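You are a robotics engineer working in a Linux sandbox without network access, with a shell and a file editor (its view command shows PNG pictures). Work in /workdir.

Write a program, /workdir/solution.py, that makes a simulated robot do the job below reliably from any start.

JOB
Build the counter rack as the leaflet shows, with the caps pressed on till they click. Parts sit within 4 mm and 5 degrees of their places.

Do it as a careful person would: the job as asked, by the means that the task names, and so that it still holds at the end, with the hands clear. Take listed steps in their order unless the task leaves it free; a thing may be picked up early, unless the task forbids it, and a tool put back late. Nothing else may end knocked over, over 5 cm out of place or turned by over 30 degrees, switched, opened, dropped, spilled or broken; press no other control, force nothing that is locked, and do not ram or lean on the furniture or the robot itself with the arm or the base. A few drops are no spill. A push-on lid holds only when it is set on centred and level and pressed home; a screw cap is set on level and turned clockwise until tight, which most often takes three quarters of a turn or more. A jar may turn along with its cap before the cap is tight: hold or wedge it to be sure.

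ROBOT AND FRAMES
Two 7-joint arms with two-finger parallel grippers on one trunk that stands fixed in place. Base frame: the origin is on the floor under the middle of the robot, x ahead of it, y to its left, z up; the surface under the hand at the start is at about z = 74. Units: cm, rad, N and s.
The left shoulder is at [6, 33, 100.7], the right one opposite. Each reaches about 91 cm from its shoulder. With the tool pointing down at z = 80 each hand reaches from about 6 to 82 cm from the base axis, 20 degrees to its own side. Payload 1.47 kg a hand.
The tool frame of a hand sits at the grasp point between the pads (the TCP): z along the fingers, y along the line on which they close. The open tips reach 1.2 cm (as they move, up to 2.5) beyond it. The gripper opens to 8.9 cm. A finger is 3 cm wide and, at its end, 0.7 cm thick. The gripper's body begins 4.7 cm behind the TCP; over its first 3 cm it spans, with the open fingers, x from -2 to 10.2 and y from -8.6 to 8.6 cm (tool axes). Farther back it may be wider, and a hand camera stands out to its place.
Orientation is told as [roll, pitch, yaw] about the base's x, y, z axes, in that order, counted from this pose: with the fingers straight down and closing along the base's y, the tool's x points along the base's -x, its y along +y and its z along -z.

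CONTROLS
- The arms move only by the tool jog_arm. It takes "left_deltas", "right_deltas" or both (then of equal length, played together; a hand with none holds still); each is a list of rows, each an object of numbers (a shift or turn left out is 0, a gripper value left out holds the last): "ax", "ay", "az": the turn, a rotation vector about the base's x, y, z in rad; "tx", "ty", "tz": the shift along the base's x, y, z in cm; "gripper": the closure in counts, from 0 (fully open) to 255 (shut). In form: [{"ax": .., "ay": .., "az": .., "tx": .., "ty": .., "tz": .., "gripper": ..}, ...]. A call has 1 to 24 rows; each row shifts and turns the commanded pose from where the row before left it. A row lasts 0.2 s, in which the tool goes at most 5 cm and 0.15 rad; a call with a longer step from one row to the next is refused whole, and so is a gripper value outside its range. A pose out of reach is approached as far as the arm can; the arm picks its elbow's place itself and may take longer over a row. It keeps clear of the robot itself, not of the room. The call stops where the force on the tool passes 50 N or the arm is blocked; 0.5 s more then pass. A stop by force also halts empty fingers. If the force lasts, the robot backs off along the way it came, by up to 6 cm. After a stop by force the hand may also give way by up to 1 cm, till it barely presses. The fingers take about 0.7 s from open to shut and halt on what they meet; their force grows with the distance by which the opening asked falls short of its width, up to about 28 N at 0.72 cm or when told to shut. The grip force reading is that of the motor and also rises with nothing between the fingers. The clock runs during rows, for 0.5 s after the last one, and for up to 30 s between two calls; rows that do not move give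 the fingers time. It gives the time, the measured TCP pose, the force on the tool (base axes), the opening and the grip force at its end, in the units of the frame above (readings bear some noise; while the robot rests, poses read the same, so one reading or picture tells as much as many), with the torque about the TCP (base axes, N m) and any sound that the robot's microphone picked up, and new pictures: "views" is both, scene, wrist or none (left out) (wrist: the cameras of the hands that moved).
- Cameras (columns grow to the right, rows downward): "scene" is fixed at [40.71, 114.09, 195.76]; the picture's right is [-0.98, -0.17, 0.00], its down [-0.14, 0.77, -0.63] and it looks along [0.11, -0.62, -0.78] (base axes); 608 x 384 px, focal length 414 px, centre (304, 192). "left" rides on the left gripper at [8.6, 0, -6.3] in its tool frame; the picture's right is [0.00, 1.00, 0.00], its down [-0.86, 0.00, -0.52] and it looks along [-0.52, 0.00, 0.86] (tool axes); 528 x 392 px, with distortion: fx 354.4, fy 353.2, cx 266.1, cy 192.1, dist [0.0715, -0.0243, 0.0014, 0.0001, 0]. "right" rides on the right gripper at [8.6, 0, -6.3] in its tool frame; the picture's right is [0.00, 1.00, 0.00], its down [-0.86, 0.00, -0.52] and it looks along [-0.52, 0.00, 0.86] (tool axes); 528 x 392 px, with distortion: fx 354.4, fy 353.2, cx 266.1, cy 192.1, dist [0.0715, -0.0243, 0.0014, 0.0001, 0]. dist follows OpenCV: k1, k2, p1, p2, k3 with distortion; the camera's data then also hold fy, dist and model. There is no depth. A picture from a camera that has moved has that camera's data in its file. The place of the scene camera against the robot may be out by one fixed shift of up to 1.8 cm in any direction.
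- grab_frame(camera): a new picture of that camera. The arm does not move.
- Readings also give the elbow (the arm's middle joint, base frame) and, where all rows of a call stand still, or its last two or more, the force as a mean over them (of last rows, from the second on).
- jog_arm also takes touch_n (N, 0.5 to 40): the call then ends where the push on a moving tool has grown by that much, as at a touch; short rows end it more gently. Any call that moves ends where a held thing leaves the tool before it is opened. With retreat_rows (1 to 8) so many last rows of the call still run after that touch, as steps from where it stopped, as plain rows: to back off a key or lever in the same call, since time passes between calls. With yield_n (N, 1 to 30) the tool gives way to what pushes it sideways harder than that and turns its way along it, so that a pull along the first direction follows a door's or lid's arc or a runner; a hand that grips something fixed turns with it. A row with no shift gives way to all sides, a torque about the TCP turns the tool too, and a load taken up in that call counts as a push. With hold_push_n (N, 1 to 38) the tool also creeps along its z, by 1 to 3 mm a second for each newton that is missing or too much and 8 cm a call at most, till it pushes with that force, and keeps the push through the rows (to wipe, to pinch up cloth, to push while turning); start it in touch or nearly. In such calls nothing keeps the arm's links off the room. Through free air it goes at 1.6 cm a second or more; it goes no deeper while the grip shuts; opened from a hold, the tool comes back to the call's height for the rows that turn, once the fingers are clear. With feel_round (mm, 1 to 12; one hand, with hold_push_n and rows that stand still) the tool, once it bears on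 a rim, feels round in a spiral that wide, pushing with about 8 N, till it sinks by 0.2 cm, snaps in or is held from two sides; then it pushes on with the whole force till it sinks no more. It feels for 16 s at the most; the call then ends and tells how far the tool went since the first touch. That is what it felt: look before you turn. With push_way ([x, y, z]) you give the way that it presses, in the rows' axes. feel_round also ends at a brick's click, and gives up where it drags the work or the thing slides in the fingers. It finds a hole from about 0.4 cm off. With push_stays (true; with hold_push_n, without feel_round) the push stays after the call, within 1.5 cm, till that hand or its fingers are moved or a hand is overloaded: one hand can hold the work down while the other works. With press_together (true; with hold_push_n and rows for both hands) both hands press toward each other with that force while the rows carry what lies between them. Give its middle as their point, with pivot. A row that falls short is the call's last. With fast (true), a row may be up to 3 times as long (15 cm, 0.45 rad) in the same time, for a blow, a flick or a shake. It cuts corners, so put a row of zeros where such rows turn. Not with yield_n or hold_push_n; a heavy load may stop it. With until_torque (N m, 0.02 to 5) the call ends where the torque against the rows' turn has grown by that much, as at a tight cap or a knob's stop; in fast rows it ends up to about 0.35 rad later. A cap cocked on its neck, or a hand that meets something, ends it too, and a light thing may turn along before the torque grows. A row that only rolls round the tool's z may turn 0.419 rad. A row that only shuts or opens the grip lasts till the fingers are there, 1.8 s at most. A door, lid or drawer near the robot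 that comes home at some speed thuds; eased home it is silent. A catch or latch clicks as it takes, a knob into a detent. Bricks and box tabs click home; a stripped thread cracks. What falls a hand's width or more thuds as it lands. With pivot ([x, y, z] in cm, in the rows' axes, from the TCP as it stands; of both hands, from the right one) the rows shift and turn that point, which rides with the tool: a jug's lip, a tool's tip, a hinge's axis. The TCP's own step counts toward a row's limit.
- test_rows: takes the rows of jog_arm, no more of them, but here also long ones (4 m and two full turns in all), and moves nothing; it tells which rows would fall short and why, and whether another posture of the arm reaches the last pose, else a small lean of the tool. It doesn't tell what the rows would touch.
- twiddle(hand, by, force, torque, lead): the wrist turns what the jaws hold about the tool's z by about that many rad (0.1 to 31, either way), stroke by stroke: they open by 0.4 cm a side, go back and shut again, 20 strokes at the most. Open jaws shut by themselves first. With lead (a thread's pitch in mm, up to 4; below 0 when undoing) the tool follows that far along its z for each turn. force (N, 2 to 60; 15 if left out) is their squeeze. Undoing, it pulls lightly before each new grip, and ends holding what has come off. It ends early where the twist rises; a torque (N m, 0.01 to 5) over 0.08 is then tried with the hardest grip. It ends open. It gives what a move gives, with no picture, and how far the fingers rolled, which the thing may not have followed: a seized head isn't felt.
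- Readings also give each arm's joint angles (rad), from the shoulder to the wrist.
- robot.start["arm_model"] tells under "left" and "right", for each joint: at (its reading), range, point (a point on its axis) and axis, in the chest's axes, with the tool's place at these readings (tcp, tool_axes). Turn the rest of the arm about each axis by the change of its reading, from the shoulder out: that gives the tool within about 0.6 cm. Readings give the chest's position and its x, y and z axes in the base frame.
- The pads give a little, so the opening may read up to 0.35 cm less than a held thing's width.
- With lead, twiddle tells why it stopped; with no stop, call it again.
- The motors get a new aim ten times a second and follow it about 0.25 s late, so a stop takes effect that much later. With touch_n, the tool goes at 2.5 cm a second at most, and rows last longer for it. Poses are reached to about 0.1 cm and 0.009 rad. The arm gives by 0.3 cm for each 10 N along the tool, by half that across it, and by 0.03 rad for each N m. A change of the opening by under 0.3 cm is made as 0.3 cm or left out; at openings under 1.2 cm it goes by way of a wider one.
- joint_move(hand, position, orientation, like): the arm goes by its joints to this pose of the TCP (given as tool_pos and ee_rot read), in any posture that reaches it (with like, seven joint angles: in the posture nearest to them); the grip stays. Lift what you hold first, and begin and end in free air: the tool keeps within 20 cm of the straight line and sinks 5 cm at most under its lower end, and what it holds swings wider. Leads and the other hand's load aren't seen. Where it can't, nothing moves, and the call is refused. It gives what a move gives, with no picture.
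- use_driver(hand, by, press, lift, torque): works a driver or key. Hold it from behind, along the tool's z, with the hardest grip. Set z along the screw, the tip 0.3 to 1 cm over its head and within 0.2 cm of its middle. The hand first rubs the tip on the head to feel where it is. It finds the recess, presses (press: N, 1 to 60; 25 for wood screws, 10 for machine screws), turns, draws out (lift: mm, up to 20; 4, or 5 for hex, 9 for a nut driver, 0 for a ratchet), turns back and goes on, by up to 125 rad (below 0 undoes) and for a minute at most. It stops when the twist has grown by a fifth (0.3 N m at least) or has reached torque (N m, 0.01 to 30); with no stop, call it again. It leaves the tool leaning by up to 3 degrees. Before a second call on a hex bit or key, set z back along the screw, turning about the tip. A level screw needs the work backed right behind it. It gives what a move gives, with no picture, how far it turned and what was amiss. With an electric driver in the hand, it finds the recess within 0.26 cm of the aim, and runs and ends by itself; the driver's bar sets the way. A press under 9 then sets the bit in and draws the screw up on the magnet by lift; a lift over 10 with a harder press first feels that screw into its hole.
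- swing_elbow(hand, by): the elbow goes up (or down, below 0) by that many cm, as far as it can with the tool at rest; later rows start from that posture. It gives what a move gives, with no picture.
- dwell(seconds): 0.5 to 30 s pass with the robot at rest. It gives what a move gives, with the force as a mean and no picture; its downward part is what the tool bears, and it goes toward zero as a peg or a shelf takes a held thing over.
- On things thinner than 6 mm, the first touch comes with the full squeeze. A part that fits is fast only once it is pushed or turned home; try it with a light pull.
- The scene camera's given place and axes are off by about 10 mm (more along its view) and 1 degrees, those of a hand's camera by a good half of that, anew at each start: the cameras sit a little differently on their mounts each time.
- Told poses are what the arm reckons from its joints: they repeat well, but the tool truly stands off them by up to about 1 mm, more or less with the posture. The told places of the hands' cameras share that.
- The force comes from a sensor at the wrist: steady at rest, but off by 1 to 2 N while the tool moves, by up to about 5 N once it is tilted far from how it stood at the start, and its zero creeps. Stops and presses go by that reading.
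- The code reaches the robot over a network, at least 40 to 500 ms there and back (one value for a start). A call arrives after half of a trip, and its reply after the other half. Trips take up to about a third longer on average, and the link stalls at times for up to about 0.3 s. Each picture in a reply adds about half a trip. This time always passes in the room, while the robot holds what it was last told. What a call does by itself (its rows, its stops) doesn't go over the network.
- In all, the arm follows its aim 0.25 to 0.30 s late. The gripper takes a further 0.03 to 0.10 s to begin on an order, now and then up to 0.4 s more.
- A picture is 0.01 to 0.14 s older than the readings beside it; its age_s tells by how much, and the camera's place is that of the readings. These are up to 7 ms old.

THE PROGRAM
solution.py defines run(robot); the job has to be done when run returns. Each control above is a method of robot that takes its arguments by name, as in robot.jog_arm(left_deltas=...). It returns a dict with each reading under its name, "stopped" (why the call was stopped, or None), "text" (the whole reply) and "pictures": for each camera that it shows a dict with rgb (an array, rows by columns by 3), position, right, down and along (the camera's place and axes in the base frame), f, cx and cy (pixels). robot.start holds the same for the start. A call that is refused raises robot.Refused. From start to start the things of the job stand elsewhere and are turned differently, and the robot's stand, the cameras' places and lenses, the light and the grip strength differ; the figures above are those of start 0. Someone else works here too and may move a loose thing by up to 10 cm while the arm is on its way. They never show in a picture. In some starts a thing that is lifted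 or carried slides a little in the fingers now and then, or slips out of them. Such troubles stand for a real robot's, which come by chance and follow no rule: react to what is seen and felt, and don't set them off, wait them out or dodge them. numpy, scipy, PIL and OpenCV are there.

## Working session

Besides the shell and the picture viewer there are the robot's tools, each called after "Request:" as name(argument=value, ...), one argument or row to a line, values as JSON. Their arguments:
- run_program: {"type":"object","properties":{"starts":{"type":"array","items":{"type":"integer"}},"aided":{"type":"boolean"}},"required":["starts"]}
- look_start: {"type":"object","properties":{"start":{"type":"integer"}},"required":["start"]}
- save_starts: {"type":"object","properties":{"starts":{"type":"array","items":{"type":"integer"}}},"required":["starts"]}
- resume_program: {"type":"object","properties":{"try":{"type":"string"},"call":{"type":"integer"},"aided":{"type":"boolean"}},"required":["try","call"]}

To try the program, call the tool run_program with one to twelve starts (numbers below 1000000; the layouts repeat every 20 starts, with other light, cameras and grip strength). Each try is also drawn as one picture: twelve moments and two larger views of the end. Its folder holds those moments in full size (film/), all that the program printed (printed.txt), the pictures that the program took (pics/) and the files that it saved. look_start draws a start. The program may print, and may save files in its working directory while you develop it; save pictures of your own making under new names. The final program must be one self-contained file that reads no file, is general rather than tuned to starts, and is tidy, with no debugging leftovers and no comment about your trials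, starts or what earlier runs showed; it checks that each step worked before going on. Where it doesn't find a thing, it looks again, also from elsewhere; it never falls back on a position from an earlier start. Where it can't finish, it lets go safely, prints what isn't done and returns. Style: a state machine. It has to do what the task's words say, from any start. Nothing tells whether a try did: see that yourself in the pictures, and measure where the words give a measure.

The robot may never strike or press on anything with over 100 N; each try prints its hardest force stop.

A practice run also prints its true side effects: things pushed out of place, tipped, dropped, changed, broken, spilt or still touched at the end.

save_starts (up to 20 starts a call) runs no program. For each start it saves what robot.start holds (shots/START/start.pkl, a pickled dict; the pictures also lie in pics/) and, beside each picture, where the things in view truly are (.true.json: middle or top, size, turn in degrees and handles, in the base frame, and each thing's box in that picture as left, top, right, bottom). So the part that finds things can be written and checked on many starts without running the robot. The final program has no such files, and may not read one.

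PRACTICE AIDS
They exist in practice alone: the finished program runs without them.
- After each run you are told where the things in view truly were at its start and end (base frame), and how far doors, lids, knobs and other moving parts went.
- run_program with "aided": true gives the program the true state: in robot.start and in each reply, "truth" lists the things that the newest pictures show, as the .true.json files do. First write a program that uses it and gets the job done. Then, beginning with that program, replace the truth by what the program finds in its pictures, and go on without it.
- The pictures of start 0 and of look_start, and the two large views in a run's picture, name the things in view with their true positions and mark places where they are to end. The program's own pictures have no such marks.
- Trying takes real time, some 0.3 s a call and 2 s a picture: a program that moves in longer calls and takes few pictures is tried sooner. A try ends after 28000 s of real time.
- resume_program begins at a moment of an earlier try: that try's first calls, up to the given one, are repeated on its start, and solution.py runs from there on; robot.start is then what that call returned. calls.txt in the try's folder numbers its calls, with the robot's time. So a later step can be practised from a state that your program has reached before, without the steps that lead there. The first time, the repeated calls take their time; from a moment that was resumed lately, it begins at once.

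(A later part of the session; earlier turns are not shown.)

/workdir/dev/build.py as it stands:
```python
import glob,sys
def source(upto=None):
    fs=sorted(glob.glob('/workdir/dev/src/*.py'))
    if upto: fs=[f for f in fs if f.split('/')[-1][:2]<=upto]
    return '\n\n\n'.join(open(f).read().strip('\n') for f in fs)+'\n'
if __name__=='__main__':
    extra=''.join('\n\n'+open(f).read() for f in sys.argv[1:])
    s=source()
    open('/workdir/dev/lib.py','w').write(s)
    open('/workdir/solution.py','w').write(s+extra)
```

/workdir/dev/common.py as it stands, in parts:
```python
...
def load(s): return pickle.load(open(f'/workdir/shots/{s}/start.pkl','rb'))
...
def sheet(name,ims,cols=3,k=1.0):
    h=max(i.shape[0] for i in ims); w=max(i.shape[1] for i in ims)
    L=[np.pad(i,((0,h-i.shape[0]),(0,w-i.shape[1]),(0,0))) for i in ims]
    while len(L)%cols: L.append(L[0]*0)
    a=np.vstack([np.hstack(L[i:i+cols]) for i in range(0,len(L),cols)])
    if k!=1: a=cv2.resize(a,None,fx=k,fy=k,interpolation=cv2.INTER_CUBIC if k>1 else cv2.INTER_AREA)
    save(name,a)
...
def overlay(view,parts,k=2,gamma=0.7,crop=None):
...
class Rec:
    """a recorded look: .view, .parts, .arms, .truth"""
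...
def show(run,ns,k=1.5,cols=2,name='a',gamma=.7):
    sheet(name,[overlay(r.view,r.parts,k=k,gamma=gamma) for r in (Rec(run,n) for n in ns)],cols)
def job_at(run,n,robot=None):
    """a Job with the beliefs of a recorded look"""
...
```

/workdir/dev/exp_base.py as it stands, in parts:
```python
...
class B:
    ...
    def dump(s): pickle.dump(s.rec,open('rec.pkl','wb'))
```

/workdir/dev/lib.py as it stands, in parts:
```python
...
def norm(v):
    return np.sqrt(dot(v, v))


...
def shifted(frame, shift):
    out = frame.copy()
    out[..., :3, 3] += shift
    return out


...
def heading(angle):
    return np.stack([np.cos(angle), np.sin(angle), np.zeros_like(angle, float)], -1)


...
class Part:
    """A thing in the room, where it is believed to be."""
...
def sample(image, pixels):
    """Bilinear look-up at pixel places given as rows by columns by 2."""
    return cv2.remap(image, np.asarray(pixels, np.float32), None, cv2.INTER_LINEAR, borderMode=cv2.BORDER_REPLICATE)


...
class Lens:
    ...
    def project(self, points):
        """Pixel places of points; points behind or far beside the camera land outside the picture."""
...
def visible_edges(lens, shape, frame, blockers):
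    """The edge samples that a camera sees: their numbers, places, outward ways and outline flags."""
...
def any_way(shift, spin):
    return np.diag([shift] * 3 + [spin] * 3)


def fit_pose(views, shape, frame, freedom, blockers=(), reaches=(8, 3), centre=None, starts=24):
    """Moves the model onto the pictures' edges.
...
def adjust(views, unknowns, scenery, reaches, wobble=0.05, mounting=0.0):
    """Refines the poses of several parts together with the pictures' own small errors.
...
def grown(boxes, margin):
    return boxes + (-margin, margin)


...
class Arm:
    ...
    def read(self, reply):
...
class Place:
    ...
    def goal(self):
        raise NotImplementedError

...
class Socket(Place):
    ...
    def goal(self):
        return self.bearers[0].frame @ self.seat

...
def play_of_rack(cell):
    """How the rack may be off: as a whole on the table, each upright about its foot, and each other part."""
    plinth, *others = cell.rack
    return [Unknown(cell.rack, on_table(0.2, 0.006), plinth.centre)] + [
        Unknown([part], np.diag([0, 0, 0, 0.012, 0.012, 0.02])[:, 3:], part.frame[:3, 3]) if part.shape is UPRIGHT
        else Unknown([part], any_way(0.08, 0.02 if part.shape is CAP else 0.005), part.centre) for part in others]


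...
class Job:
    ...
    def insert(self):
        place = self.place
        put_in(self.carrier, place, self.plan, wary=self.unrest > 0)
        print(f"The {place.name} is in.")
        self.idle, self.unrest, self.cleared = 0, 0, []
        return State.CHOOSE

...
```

```bash
cd /workdir && dev/sl 013_start9 215 260 170 " move "; cat > tmp/v.py <<'E'
import sys; sys.path.insert(0,'/workdir/dev')
from common import *
show(sys.argv[1],[int(x) for x in sys.argv[2].split(',')],k=float(sys.argv[3]) if len(sys.argv)>3 else 1.5,cols=int(sys.argv[4]) if len(sys.argv)>4 else 2)
E
ls runs/013_start9/rec | sort -n | tr '\n' ' ' | cut -c1-900
```

```text
215 jog R G255 -> [55.77 -36.46 78.27] F [1.3 .4 -.5] op .27 
216 jog R [0 0 4.5] -> [55.78 -36.5 82.8] F [.9 0 -2.8] op .31 
216 put right lower deck [66.03 9.93 81.64] cost 2.0 drop .0 z [0 .17 -.98]
226 !! INSERT the deck is not to be seen in the fingers sup .30 n 381
226 put right lower deck [66. 10.12 81.65] cost 1.3 drop .0 z [0 .17 -.98]
232 !! INSERT the deck is not to be seen in the fingers sup .28 n 379
232 put right lower deck [66. 10.18 81.66] cost 1.3 drop .0 z [0 .17 -.98]
238 load [234, 238] [-.2 .4 -.28] [0 2.9 .3] sup .34 n 372
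239 work [-.21 .36 -.27] [.1 2.7 .4] err [-.06 .09 .03] tilt 2.7/3 err [-.09 .24 -.01] tilt .1/0
240 jog R [-.07 -.31 -.09 0 -.05 -.01] -> [58.86 9.44 103.93] F [.7 .2 -3.2] op .31 
241 jog R [0 0 -5.9] -> [58.87 9.41 98.] F [.8 .1 -3.2] op .31 
247 !! INSERT the deck is not to be seen in the fingers sup .28 n 326
248 jog R [0 0 5.9] -> [58.88 9.48 103.9] F [1.4 .1 -3.1] op .31 
248 put right lower deck [65.91 10.17 81.64] cost 1.4 drop .0 z [.05 .17 -.98]
254 load [250, 254] [.08 -.03 -.06] [.1 .2 .8] sup .33 n 327
255 work [-.08 .03 -.05] [.1 0 .3] err [-.04 .1 .05] tilt .3/0 err [-.12 .2 -.03] tilt .1/0
256 jog R [.05 -.02 .01 0 0 -.01] -> [58.77 9.46 103.9] F [1.1 .6 -3.1] op .31 
257 jog R [0 0 -5.9] -> [58.84 9.38 98.04] F [1.4 .4 -3.] op .31 
3.pkl 5.pkl 7.pkl 9.pkl 11.pkl 14.pkl 17.pkl 19.pkl 21.pkl 23.pkl 25.pkl 27.pkl 30.pkl 40.pkl 43.pkl 44.pkl 49.pkl 50.pkl 56.pkl 65.pkl 68.pkl 69.pkl 74.pkl 75.pkl 79.pkl 89.pkl 92.pkl 93.pkl 98.pkl 99.pkl 106.pkl 117.pkl 119.pkl 120.pkl 126.pkl 127.pkl 133.pkl 143.pkl 146.pkl 147.pkl 157.pkl 160.pkl 161.pkl 164.pkl 168.pkl 173.pkl 184.pkl 187.pkl 188.pkl 197.pkl 200.pkl 201.pkl 204.pkl 207.pkl 212.pkl 222.pkl 226.pkl 227.pkl 232.pkl 234.pkl 238.pkl 239.pkl 243.pkl 247.pkl 250.pkl 254.pkl 255.pkl 258.pkl 262.pkl 263.pkl 268.pkl 271.pkl 279.pkl 283.pkl 284.pkl 290.pkl 295.pkl 303.pkl 307.pkl 308.pkl 310.pkl 314.pkl 315.pkl 319.pkl 322.pkl 323.pkl 328.pkl 332.pkl 340.pkl 342.pkl 343.pkl 345.pkl 349.pkl 350.pkl 356.pkl 361.pkl 369.pkl 373.pkl 374.pkl 377.pkl 382.pkl 383.pkl 387.pkl 391.pkl 392.pkl 396.pkl 401.pkl 407.pkl 411.pkl 412.pkl 415.pkl 419.pkl 420.pkl 424.pkl 429.pkl 435.pkl 441.pk
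```

```bash
cd /workdir && export OMP_NUM_THREADS=1 OPENBLAS_NUM_THREADS=1 && python3 dev/build.py && python3 tmp/v.py 013_start9 234,238,243,247 1.6
```

```text
(no output)
```

View /workdir/tmp/a.png

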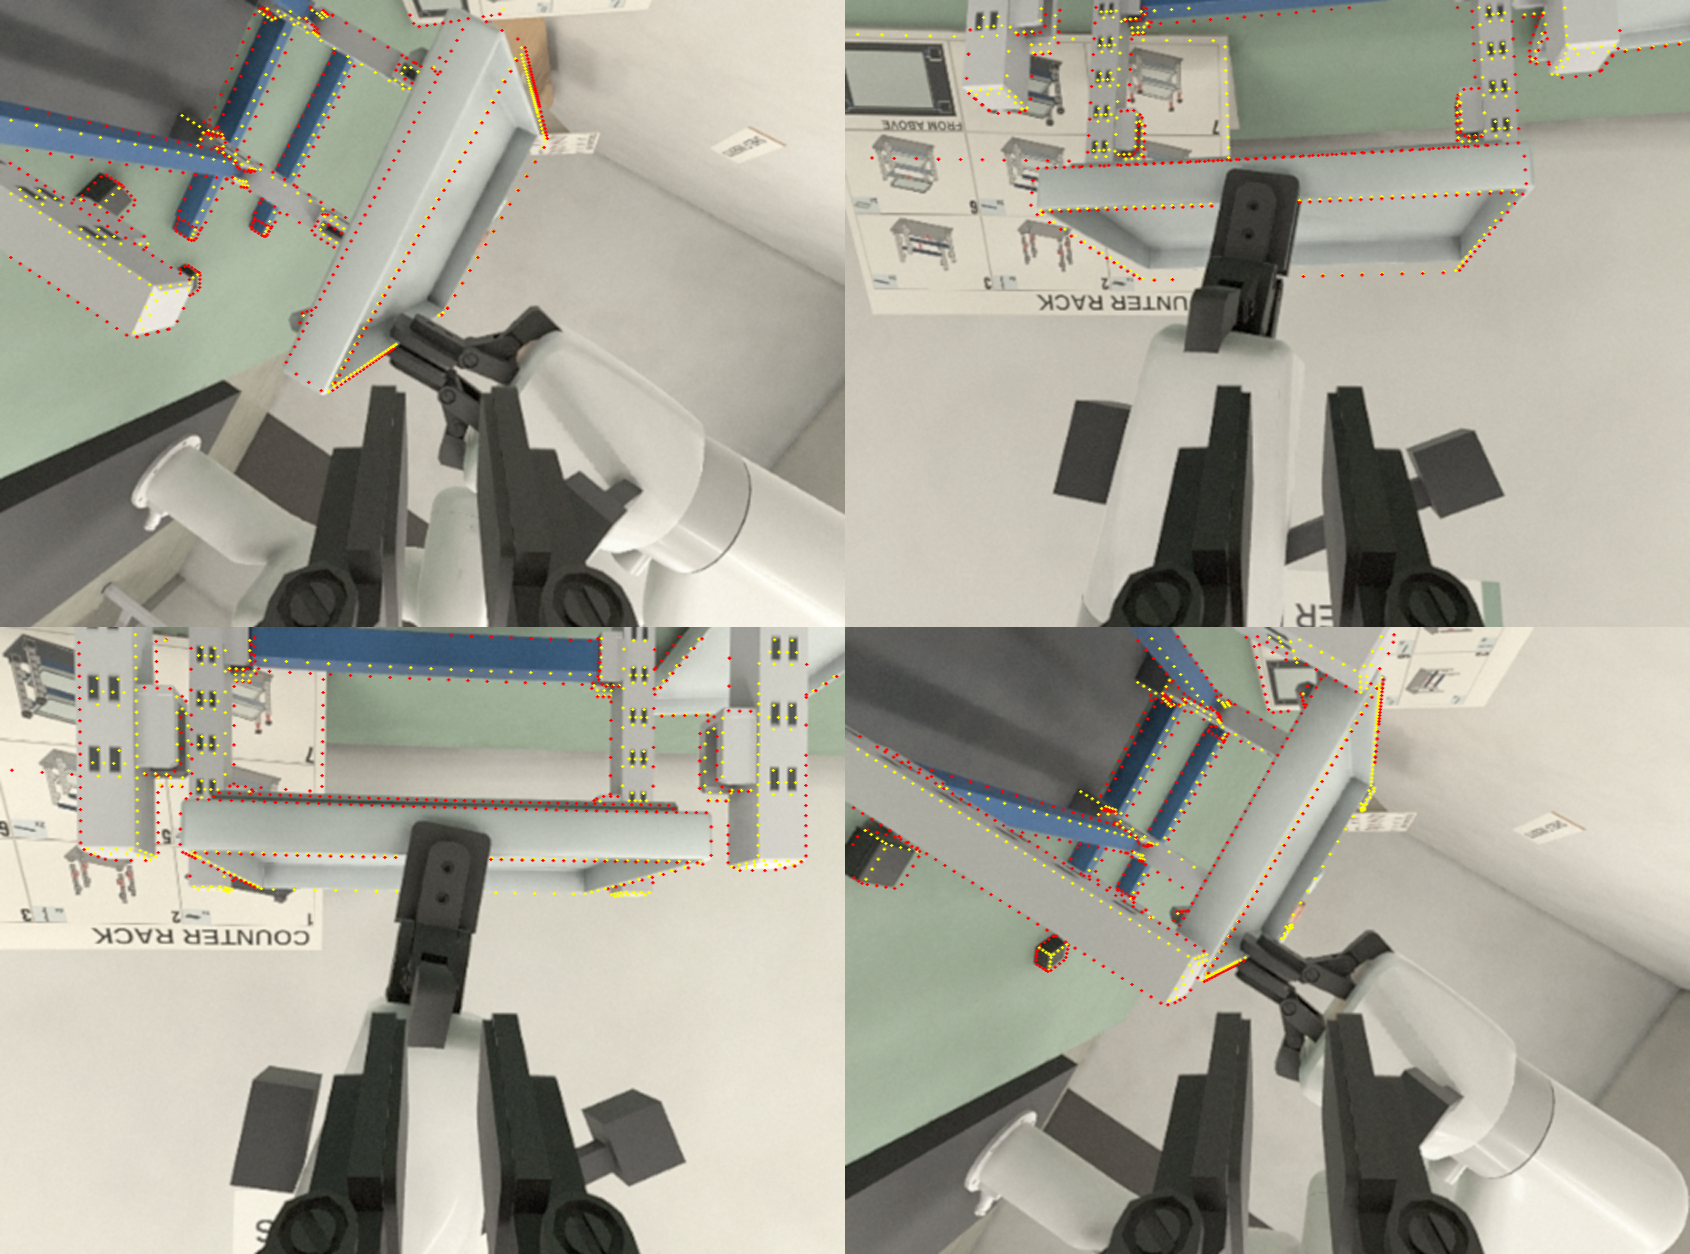

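```bash
cd /workdir && export OMP_NUM_THREADS=1 OPENBLAS_NUM_THREADS=1 && cat > tmp/v2.py <<'E'
import sys; sys.path.insert(0,'/workdir/dev')
from common import *
ims=[]
for a in sys.argv[2:]:
    run,ns=a.split(':')
    for n in ns.split(','):
        r=Rec(run,int(n)); ims.append(overlay(r.view,r.parts,k=float(sys.argv[1].split('x')[0]),gamma=.7))
sheet('a',ims,int(sys.argv[1].split('x')[1]))
E
python3 tmp/v2.py 1.2x3 013_start2:409,412 013_start18:332,336 013_start9:476,480
```

```text
(no output)
```

View /workdir/tmp/a.png

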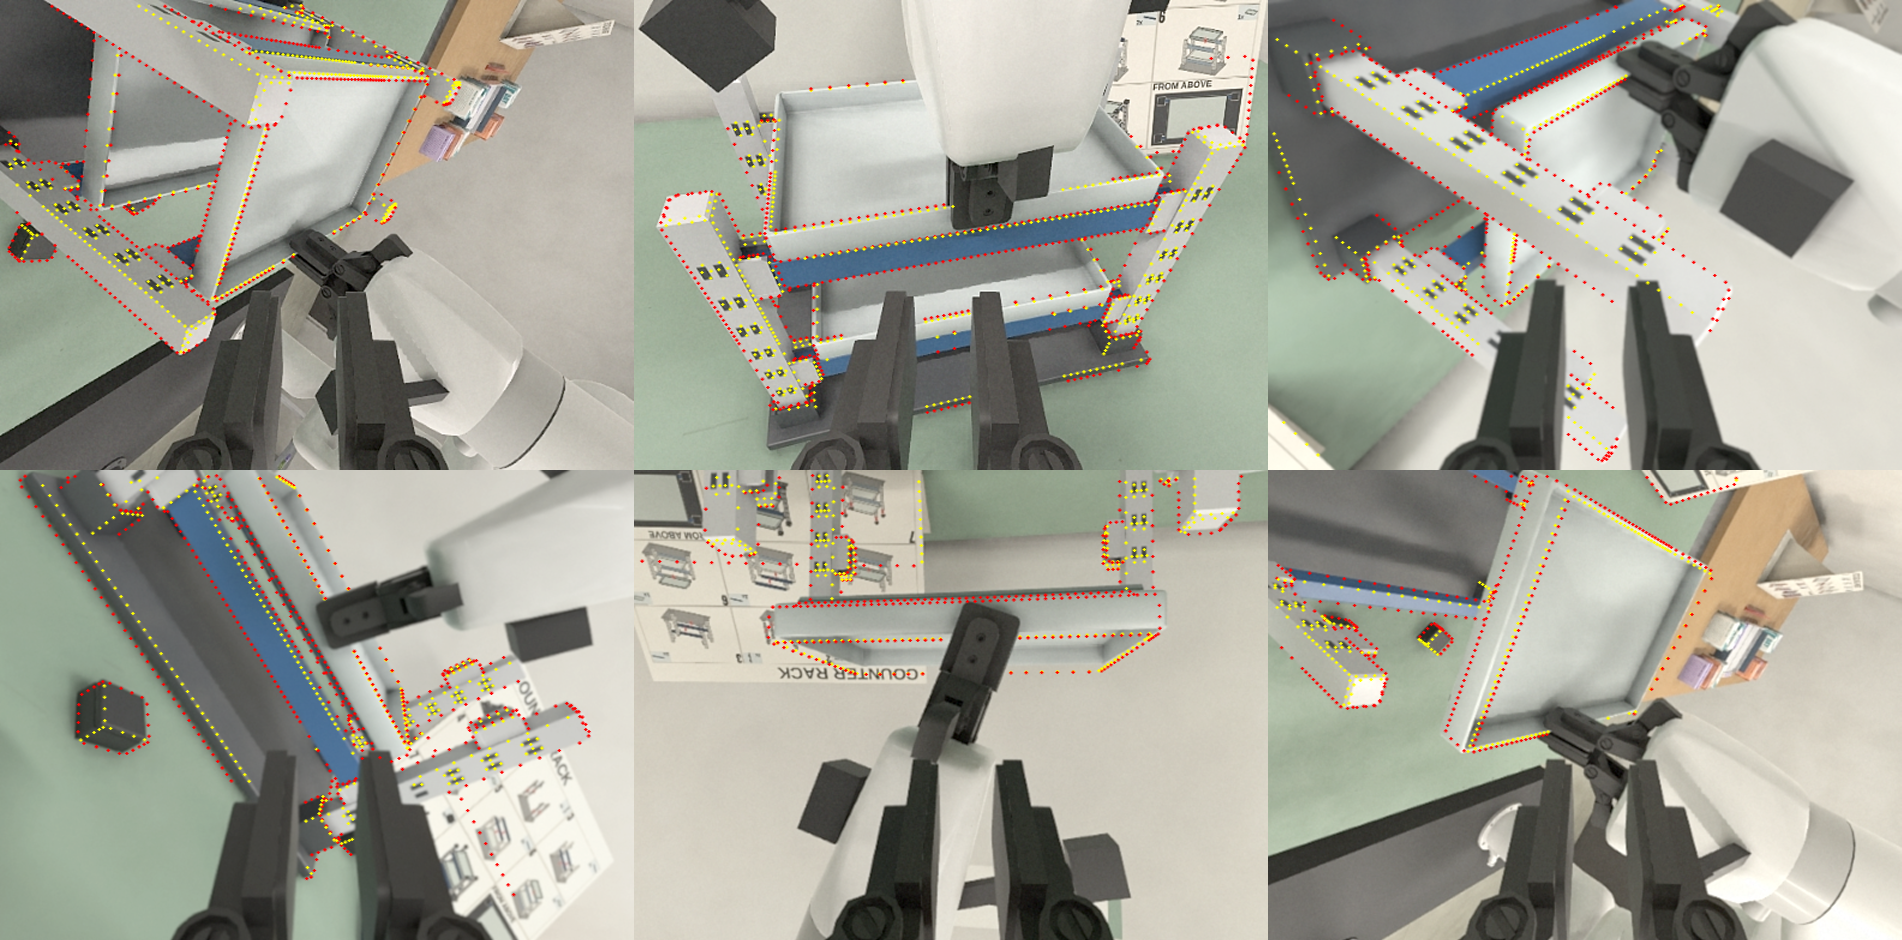

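```bash
cd /workdir && export OMP_NUM_THREADS=1 OPENBLAS_NUM_THREADS=1 && grep -n "def grown" -A4 dev/src/*.py && cat > tmp/p1.py <<'E'
import sys,re,pickle; sys.path.insert(0,'/workdir/dev')
from common import *
import lib as L
out=[]
def meas(views,part,others):
    bl=[(p.frame,L.grown(p.shape.hull,0.25)) for p in others]
    fit=L.fit_pose(views,part.shape,part.frame,L.any_way(.05,.004),bl,(4,2))
    h=[]
    for v in views:
        i,P,o,ol=L.visible_edges(v,part.shape,part.frame,bl)
        k=~part.shape.printed[i]
        if k.sum(): h+=list(L.sample(v.classes[part.shape.colour],v.project(P[k]-0.3*o[k]*ol[k,None])[None])[0])
    return fit.support,fit.count,np.mean(h) if h else 0,len(h)
for s in sys.argv[2:]:
    run=f'013_start{s}'
    log=open(f'runs/{run}/log.txt').read()
    pairs=[[int(x) for x in m.split(',')] for m in re.findall(r'(?:load|seated|unseen \w+ \[[^\]]*\]) \[([\d, ]+)\]',log)]
    for ns in pairs[::2]:
        cams={}; R=[Rec(run,n,cams) for n in ns]; views=[r.view for r in R]
        j=job_at(run,ns[-1]); c=j.cell
        try: L.adjust(views,L.play_of_rack(c),c.parts,(12,6),wobble=.1)
        except Exception as e: print(e); continue
        for p in c.rack: out.append((s,ns,p.shape.name,'there',*meas(views,p,[q for q in c.parts if q is not p])))
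        held=[a.load for a in c.arms if a.load]
        for pl in [pl for pl in j.places if not pl.part][1:4]:
            p=L.Part(pl.shape,pl.goal())
            out.append((s,ns,p.shape.name,'absent',*meas(views,p,c.parts)))
        # whole rack moved
        a=np.random.rand()*6.28; d=np.random.uniform(2,6)*L.heading(np.array(a))
        for p in c.rack: p.frame=L.shifted(p.frame,d)
        L.adjust(views,L.play_of_rack(c),c.parts,(12,6),wobble=.1)
        for p in c.rack: out.append((s,ns,p.shape.name,'moved',*meas(views,p,[q for q in c.parts if q is not p])))
pickle.dump(out,open(f'tmp/p1_{sys.argv[1]}.pkl','wb'))
E
(timeout 560 python3 tmp/p1.py a 0 2 6 18 > tmp/p1a.txt 2>&1 &) ; time timeout 560 python3 tmp/p1.py b 9 12 2>&1 | tail -5; cat tmp/p1a.txt | tail
```

```text
dev/src/50_collision.py:19:def grown(boxes, margin):
dev/src/50_collision.py-20-    return boxes + (-margin, margin)
dev/src/50_collision.py-21-
dev/src/50_collision.py-22-
dev/src/50_collision.py-23-def point_gaps(points, things):
real	0m59.907s
user	0m59.022s
sys	0m0.349s
```

```bash
cd /workdir && sleep 15; cat > tmp/p2.py <<'E'
import pickle,numpy as np,cv2
D=pickle.load(open('tmp/p1_a.pkl','rb'))+pickle.load(open('tmp/p1_b.pkl','rb'))
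np.set_printoptions(precision=2,suppress=True,linewidth=200)
for nm in ('plinth','upright','beam','deck','cap'):
    for kind in ('there','absent','moved'):
        for lo,hi in ((8,25),(25,60),(60,9999)):
            A=np.array([d[4:] for d in D if d[2]==nm and d[3]==kind and lo<=d[5]<hi])
            if len(A): print(f'{nm:8}{kind:7}{lo:3} n={len(A):3}','sup',np.percentile(A[:,0],[0,5,50,95,100]),'hue',np.percentile(A[:,2],[0,5,50,95,100]))
E
python3 tmp/p2.py
```

```text
plinth  there    8 n= 25 sup [0.32 0.39 0.59 0.83 0.9 ] hue [0.71 0.74 0.99 1.   1.  ]
plinth  there   25 n= 49 sup [0.41 0.45 0.57 0.74 0.82] hue [0.82 0.89 0.97 1.   1.  ]
plinth  there   60 n= 69 sup [0.36 0.39 0.54 0.68 0.82] hue [0.62 0.78 0.94 0.98 1.  ]
plinth  moved    8 n= 29 sup [0.01 0.01 0.07 0.25 0.67] hue [0.   0.01 0.51 0.89 1.  ]
plinth  moved   25 n= 39 sup [0.01 0.02 0.1  0.34 0.41] hue [0.   0.06 0.45 0.85 0.92]
plinth  moved   60 n= 70 sup [0.02 0.03 0.11 0.38 0.58] hue [0.   0.13 0.53 0.87 0.99]
upright there    8 n= 34 sup [0.2  0.33 0.61 0.81 0.88] hue [0.36 0.74 0.96 1.   1.  ]
upright there   25 n= 86 sup [0.38 0.43 0.64 0.78 0.86] hue [0.44 0.78 0.95 1.   1.  ]
upright there   60 n=313 sup [0.41 0.51 0.62 0.76 0.85] hue [0.55 0.85 0.95 1.   1.  ]
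upright absent   8 n=  2 sup [0.   0.01 0.04 0.07 0.07] hue [0.   0.05 0.5  0.95 1.  ]
upright absent  25 n=  5 sup [0.02 0.02 0.04 0.11 0.12] hue [0.53 0.55 0.77 0.92 0.95]
upright absent  60 n= 18 sup [0.   0.01 0.04 0.1  0.13] hue [0.08 0.16 0.51 0.97 0.99]
upright moved    8 n= 51 sup [0.   0.01 0.1  0.39 0.82] hue [0.   0.   0.76 1.   1.  ]
upright moved   25 n= 83 sup [0.01 0.02 0.11 0.36 0.45] hue [0.02 0.17 0.77 1.   1.  ]
upright moved   60 n=313 sup [0.   0.03 0.09 0.21 0.64] hue [0.   0.22 0.68 0.95 1.  ]
beam    there    8 n= 41 sup [0.03 0.54 0.84 0.95 0.97] hue [0.   0.16 1.   1.   1.  ]
beam    there   25 n= 77 sup [0.32 0.44 0.76 0.89 0.95] hue [0.27 0.38 0.96 1.   1.  ]
beam    there   60 n= 23 sup [0.4  0.51 0.74 0.84 0.85] hue [0.35 0.4  0.97 1.   1.  ]
beam    absent   8 n= 31 sup [0.   0.   0.02 0.05 0.09] hue [0.   0.   0.   0.06 0.08]
beam    absent  25 n= 52 sup [0.   0.01 0.02 0.14 0.18] hue [0.   0.   0.   0.28 0.39]
beam    absent  60 n= 42 sup [0.   0.01 0.02 0.05 0.09] hue [0.   0.   0.   0.09 0.17]
beam    moved    8 n= 63 sup [0.   0.   0.03 0.76 0.92] hue [0.   0.   0.02 0.99 1.  ]
beam    moved   25 n= 61 sup [0.   0.01 0.05 0.72 0.84] hue [0.   0.   0.3  0.95 1.  ]
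beam    moved   60 n= 34 sup [0.01 0.02 0.2  0.63 0.78] hue [0.   0.02 0.34 0.84 0.86]
deck    there    8 n= 11 sup [0.34 0.43 0.56 0.67 0.68] hue [0.7  0.77 0.98 0.99 0.99]
deck    there   25 n= 29 sup [0.38 0.39 0.58 0.69 0.71] hue [0.76 0.84 0.97 1.   1.  ]
deck    there   60 n= 71 sup [0.3  0.35 0.54 0.72 0.75] hue [0.84 0.93 0.99 1.   1.  ]
deck    absent   8 n=  2 sup [0.01 0.02 0.04 0.07 0.07] hue [0.12 0.17 0.56 0.96 1.  ]
deck    absent  25 n= 17 sup [0.02 0.03 0.05 0.13 0.18] hue [0.14 0.18 0.52 1.   1.  ]
deck    absent  60 n= 60 sup [0.01 0.02 0.06 0.12 0.22] hue [0.03 0.08 0.42 0.76 0.94]
deck    moved    8 n= 16 sup [0.01 0.02 0.09 0.47 0.52] hue [0.35 0.43 0.85 1.   1.  ]
deck    moved   25 n= 26 sup [0.02 0.02 0.12 0.43 0.72] hue [0.17 0.23 0.69 0.95 0.98]
deck    moved   60 n= 71 sup [0.04 0.05 0.11 0.36 0.41] hue [0.31 0.41 0.76 1.   1.  ]
cap     there    8 n= 19 sup [0.65 0.69 0.77 0.96 0.98] hue [0.82 0.92 0.99 1.   1.  ]
cap     there   25 n= 31 sup [0.63 0.66 0.76 0.86 0.94] hue [0.84 0.87 0.97 1.   1.  ]
cap     absent   8 n= 29 sup [0.   0.   0.01 0.13 0.27] hue [0.   0.   0.   0.36 0.48]
cap     absent  25 n= 43 sup [0.   0.   0.02 0.11 0.26] hue [0.   0.   0.03 0.32 0.46]
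cap     absent  60 n=  1 sup [0.03 0.03 0.03 0.03 0.03] hue [0.16 0.16 0.16 0.16 0.16]
cap     moved    8 n= 33 sup [0.   0.   0.05 0.33 0.57] hue [0.   0.   0.15 0.95 1.  ]
cap     moved   25 n= 25 sup [0.   0.01 0.06 0.27 0.34] hue [0.   0.   0.27 0.81 0.96]
```

```bash
cd /workdir && dev/sl 013_start9 722 738 210; echo; dev/sl 013_start9 850 868 210; echo; dev/sl 013_start0 466 483 230; echo; grep -n "left the tool" runs/01[23]*/log.txt | cut -c1-330
```

```text
722 jog L push32 -> [72.48 23.17 99.81] F [-1.9 0 31.7] op .0 
723 jog L push38 -> [72.56 23.17 99.81] F [-2.6 .3 38.2] op .0 
724 jog L [-.39 .17 2.35 .01 .04 0] -> [71.86 23.41 99.76] F [.7 -1.1 13.6] op .0 
725 jog L [-1.61 .04 5.57 0 -.02 0] -> [70.09 23.53 103.99] F [.7 -.5 -.9] op .0 
726 jog L [.16 -.08 1.34 0 -.01 0] -> [70.29 23.47 105.32] F [.5 .1 -.6] op .0 
726 pick right cap [42.9 -13.45 74.9] cost 3.3 at [0 -1.09 2.89] z [0 .5 -.87] y [1. 0 0] 2.7
727 move R -> [61.68 -11.4 99.56] F [2.3 0 -.6] op 1.53 
728 move R -> [45.48 -17.84 83.79] F [1.8 -.2 -.5] op 1.53 
729 jog R G74 -> [45.51 -17.83 83.8] F [2.1 0 -.6] op 6.29 
730 loose cap [.1 -.14 0] [0 0 .7] sup .90 n 16 err [-.01 -.19 0] tilt .0/0
731 jog R [-.7 1.25 -2.77 0 0 .01] -> [44.8 -16.57 81.09] F [2.2 .3 -.3] op 6.29 
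732 jog R [-1.28 2.03 -4.16] -> [43.48 -14.53 76.9] F [2.4 .6 -.3] op 6.29 
733 jog R G255 -> [43.5 -14.55 76.93] F [2.2 .4 -.4] op 2.69 
734 jog R [0 0 4.5] -> [43.56 -14.51 81.4] F [1.9 .6 -.9] op 2.69 
734 put right cap of the far right upright [72.67 -3.66 95.4] cost 2.7 drop .0 z [.5 0 -.87]
735 move R -> [52.45 -12.6 90.4] F [1.8 0 -.4] op 2.69 
736 move R -> [58.27 -11.97 99.55] F [1.3 .1 1.3] op .0 STOP stopped (right hand): the held thing left the tool; the commanded pose is now the measured one heard: thud
736 !! INSERT the cap slipped out of the fingers sup .90 n 16
736 SURVEY cpu 281
737 move L -> [45.69 41.57 117.59] F [-.1 0 -.3] op .0 
738 move R -> [45.35 -39.5 110] F [.9 -.3 -1.2] op .0 

850 jog L push14 -> [59.59 25.27 99.62] F [-2.5 1.2 14.2] op .0 stops so far: 2
851 jog L push18 -> [59.61 25.24 99.59] F [-2.8 .3 17.6] op .0 heard: snap|stops so far: 2
852 jog L [-.1 -.01 1.59 0 .02 0] -> [59.33 25.26 100.01] F [-1.6 .3 -.2] op .0 stops so far: 2
853 jog L [.08 6.27 .74 -.01 -.01 0] -> [59.37 31.58 100.83] F [-1.7 .6 -.3] op .0 stops so far: 2
853 pick left cap [52.54 13.29 74.9] cost 4.2 at [-1.09 0 2.89] z [.5 0 -.87] y [0 1. 0] 2.7
854 move R -> [49.3 -41.69 115.18] F [1.4 -.1 -.5] op 1.5 stops so far: 2
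855 move L -> [69.25 12.65 110.11] F [1.3 0 -1.9] op .0 stops so far: 2
856 move L -> [44.01 8.15 100.47] F [2.1 -.5 -1.7] op .0 stops so far: 2
857 move L -> [47.46 13.97 83.78] F [.6 -1.1 -1.8] op .0 stops so far: 2
858 jog L G74 -> [47.47 13.94 83.79] F [1.4 -.6 -1.3] op 6.32 stops so far: 2
859 loose cap [-.12 .05 0] [0 0 .5] sup .84 n 26 err [-.17 .04 0] tilt .0/0
860 jog L [1.47 -.18 -2.77 0 0 .01] -> [48.99 13.74 81.04] F [1.7 -.5 -1.1] op 6.32 stops so far: 2
861 jog L [2.38 -.28 -4.16] -> [51.33 13.46 76.95] F [1.2 -.6 -1.3] op 6.32 stops so far: 2
862 jog L G255 -> [51.32 13.47 76.96] F [1.2 -.6 -1.1] op 2.72 stops so far: 2
863 jog L [0 0 4.5] -> [51.36 13.5 81.44] F [1.5 -.3 -1.6] op 2.72 stops so far: 2
863 put left cap of the near right upright [59.6 -3.56 95.4] cost 2.5 drop .0 z [0 -.5 -.86]
863 REFUSED joint_move it found no way there; nothing moved
864 move L -> [52.42 4.86 88.85] F [1. .2 -1.1] op 2.72 stops so far: 2
865 move L -> [47.48 -3.73 95.67] F [.3 0 -1.9] op 2.72 stops so far: 2
866 move L -> [58.47 -5.7 104.04] F [1.7 1.3 -.1] op .0 STOP stopped (left hand): the held thing left the tool; the commanded pose is now the measured one heard: thud|stops so far: 2
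866 !! INSERT the cap slipped out of the fingers sup .84 n 26
866 SURVEY cpu 329
867 move L -> [47.95 42.01 108.76] F [-.4 .2 -.3] op .0 stops so far: 2
868 move R -> [44.65 -47.52 122.42] F [1.1 -.3 -.7] op 1.5 stops so far: 2

466 move R -> [56.52 -21.05 92.92] F [-.1 -.1 -.5] op 1.52 
467 move R -> [68.56 -14.81 117.82] F [.6 .3 -.6] op 1.52 
468 load [464, 468] [.27 .5 .15] [-.3 -1. -.3] sup .35 n 314
469 work [.31 .35 .15] [-.4 -1.1 -.5] err [.92 -.31 2.91] tilt 3.2/21 err [-.2 -.08 .05] tilt .2/0
470 jog L [.13 -.47 .19 .01 .06 .01] -> [63.8 5.38 104.1] F [-1.2 1.1 -3.6] op .44 
471 jog L [.28 -.45 -5.73 .01 .06 .01] -> [64.09 4.94 98.28] F [-1. .7 -3.6] op .44 
472 move R -> [69.77 -10.17 109.16] F [.1 .1 -1.1] op 1.52 
474 move R -> [60.88 -35.88 96.05] F [.2 -.2 -.8] op 1.52 
475 move R -> [64.26 -38.56 110.89] F [.4 -.4 -.9] op 1.52 
476 move R -> [45.39 5.46 93.61] F [.7 .4 -1.] op 1.52 
477 !! INSERT the deck is not to be seen in the fingers sup .27 n 278
478 jog L [-.28 .45 5.73 -.01 -.06 -.01] -> [63.9 5.44 103.94] F [-1. 1. -3.4] op .44 
478 !! SET_DOWN there is no spot to set the deck down sup .27 n 278
478 !! SET_DOWN there is no spot to set the deck down sup .27 n 278
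478 !! SET_DOWN there is no spot to set the deck down sup .27 n 278
478 !! SET_DOWN there is no spot to set the deck down sup .27 n 278
478 !! SET_DOWN there is no spot to set the deck down sup .27 n 278
478 put left table [47.94 34. 74.] cost 1.2 drop .0 z [-.06 -.11 -.99]
479 move R -> [51.37 -35.12 103.21] F [.3 -.1 -1.1] op 1.52 
480 move R -> [44.86 -45.56 113.72] F [.4 .4 -.9] op 1.52 
481 move L -> [66.55 12.32 105.2] F [-1.7 -9.7 -7.1] op .0 STOP stopped (left hand): the held thing left the tool; the commanded pose is now the measured one 
481 !! SET_DOWN the deck slipped out of the fingers sup .27 n 278
481 SURVEY cpu 136
482 move L -> [47.67 38.77 115.11] F [-1. .9 -1.2] op .0 
483 move R -> [42.12 -43.72 114.41] F [.5 -.1 -.7] op 1.52 

runs/012_start9/log.txt:78:[77 161s]     jog L [-3.37  0.48  7.43  0.   -0.04  0.  ] -> [70.12 23.82 96.28] F [ 1.3 -0.4 -0.9] op 3.71 STOP stopped in row 4 (left hand): the held thing left the tool; the commanded pose is now the measured one 
runs/013_start0/log.txt:546:[481 1049s]     move L  -> [ 66.55  12.32 105.2 ] F [-1.7 -9.7 -7.1] op 0.0 STOP stopped (left hand): the held thing left the tool; the commanded pose is now the measured one 
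runs/013_start18/log.txt:574:[527 1045s]     jog R [ 0.   0.   4.5 -0.  -0.   0. ] -> [ 63.7  -25.74  81.02] F [ 0.2 -0.5  0.4] op 0.0 STOP stopped in row 3 (right hand): the held thing left the tool; the commanded pose is now the measured one 
runs/013_start9/log.txt:812:[736 1567s]     move R  -> [ 58.27 -11.97  99.55] F [1.3 0.1 1.3] op 0.0 STOP stopped (right hand): the held thing left the tool; the commanded pose is now the measured one heard: thud
runs/013_start9/log.txt:947:[866 1844s]     move L  -> [ 58.47  -5.7  104.04] F [ 1.7  1.3 -0.1] op 0.0 STOP stopped (left hand): the held thing left the tool; the commanded pose is now the measured one heard: thud|stops so far: 2
```

```bash
cd /workdir && for s in 0 2 6 9 12 18; do echo "== $s"; grep -E "  work " runs/013_start$s/log.txt | python3 -c "
import sys,re,numpy as np
for l in sys.stdin:
    m=re.findall(r'\[([^\]]*)\]',l); a=np.array(m[1].split(),float); b=np.array(m[2].split(),float)
    if np.linalg.norm(a)>0.45 or np.linalg.norm(b)>4: print(m[0].split()[0],a,b,end=' | ')
"; echo; done | sed -e 's/  */ /g' | cut -c1-1100
```

```text
== 0
120 [-0.09 0.22 0.13] [ 4.5 -1.5 0.2] | 252 [ 0.21 0.75 -0.43] [0.4 1.9 0.9] | 272 [-0.39 -0.5 0.14] [-0.1 0.3 -0.6] | 291 [ 0.44 -0.87 -0.43] [ 1. 0.5 -0.1] | 297 [-0.57 0.92 0.19] [ 0.1 -0.1 0.1] | 462 [ 0.02 -0.48 0.5 ] [-0.1 -6.2 0.6] | 469 [0.31 0.35 0.15] [-0.4 -1.1 -0.5] | 
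== 2
258 [-0.11 0.41 -0.25] [0. 2.7 0.5] | 
== 6
582 [ 0.01 -0.14 0.78] [5.3 0.3 0.1] | 632 [ 0.16 0.33 -0.39] [-0. 3.7 0.1] | 
== 9
69 [ 0.28 -0.28 0.23] [-0.1 -0.1 -0.5] | 93 [ 0.13 -0.59 0.1 ] [ 0. -0.2 -0. ] | 239 [-0.21 0.36 -0.27] [0.1 2.7 0.4] | 284 [ 0. -0.36 -0.32] [-0.2 -0. 0.1] | 308 [-0.28 0.29 -0.59] [-3.1 2.8 0.4] | 343 [-0. -0.12 -0.57] [-0. 1.6 0.4] | 451 [ 0.06 -0.42 -0.4 ] [-0.4 -0.5 0.4] | 504 [-0.14 0.16 -0.69] [1.6 2.6 0.7] | 567 [ 0.03 -0.2 -0.74] [ 5.1 -0.7 -0.1] | 653 [-0.19 -0.17 -0.51] [-0.4 4.1 0.4] | 792 [-0.04 -0.29 -0.39] [ 0. 0.1 -0. ] | 839 [ 0.06 -0.56 0.08] [ 0.6 -0. -0.1] | 1163 [ 0.31 -0.05 0.21] [ 0.7 -32.2 0.2] | 1170 [0.3 0.23 0.15] [23.8 0.6 -0. ] | 1181 [-0.3 0.21 -0.38] [7.6 3. 0.1] | 1231 [-0.02 -0.45 -0.15] [ 7.8 0.8 -0. ] | 1252 [-0.1 0.57 0.08] [-0.5 -0.1 -0. ] | 1262 [ 0.09 -0.41 0.04] [-15.9 -0.3 0.1] | 1269 [-0.14 0.32 0.2 ] [ 7.5 -0. 0.1] | 1467 [-0.02 0. -0.09] [ 7.2 0.3 -0.2] | 1484 [ 0.04 -0.09 0.06] [-8.1 -0.3 0.1] | 1513 [-0.38 0.16 -0.28] [ 0.5 0.4 -0. ] | 1555 [ 0.04 0.47 -0. ] [-0. 0.1 0.1] | 1578 [0.26 0.35 0.39] [ 0.7 -23.8 0.3] | 1591 [ 0.6 -0.13 0.04] [-0.2 8. 0.2] | 1597 [-0.45 -0.14 -0.59] [0. 0.5 0.2] | 1604 [-0.48 -0.28 -0.09] [-0.4 16. -0.1] | 
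== 12
222 [ 0.01 -0.9 -0.02] [ 0. -1.3 -0. ] | 231 [ 0.05 0.91 -0.16] [0.8 0.5 0.4] | 436 [ 0.08 0.32 -0.65] [3.2 3.3 0.1] | 
== 18
191 [-0.32 1.16 -0.79] [0.1 0.2 0. ] | 210 [-0.02 -1.3 0.07] [-0.1 -0.6 -0. ] | 299 [-0.05 0.37 -0.31] [-0.1 3.2 0.4] | 
```

```bash
cd /workdir && export OMP_NUM_THREADS=1 OPENBLAS_NUM_THREADS=1 && dev/sl 013_start0 443 466 200 " move "; python3 tmp/v2.py 1.2x3 013_start0:461,462,464,468,469,477
```

```text
444 jog L G143 -> [69.69 39.25 86.35] F [-1.1 1. -1.3] op 3.92 
445 loose deck [-.15 -.07 0] [0 0 .3] sup .64 n 118 err [-.14 -.07 0] tilt .0/0
446 jog L [-.19 -.07 -3.2 0 0 .01] -> [69.55 39.14 83.13] F [-1.1 1.2 -1.4] op 3.92 
447 jog L [0 0 -4.8] -> [69.51 39.13 78.31] F [-1.2 1. -1.4] op 3.92 
448 jog L G255 -> [69.52 39.12 78.35] F [-1.5 .9 -1.4] op .29 
449 jog L [0 0 4.5] -> [69.53 39.2 82.83] F [-1.1 1.1 -3.7] op .33 
449 put left upper deck [70.83 4.98 92.17] cost 1.3 drop .0 z [0 0 -1.]
456 jog R G212 -> [70.33 -12.07 116.09] F [.3 .4 -.9] op 1.52 
461 load [457, 461] [.06 -.6 .5] [-.3 -6.1 .2] sup .41 n 367
462 work [.02 -.48 .5] [-.1 -6.2 .6] err [.45 -.64 2.7] tilt 6.1/16 err [-.18 -.02 .05] tilt .2/0
463 jog L [.54 .48 .21 0 .11 0] -> [63.95 5.4 104.08] F [-1.1 1. -3.8] op .44 left hand out of reach, approached as far as the arm can: row 3 (row 3: the arm is stretched; short by .4 cm and .035 rad)
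```

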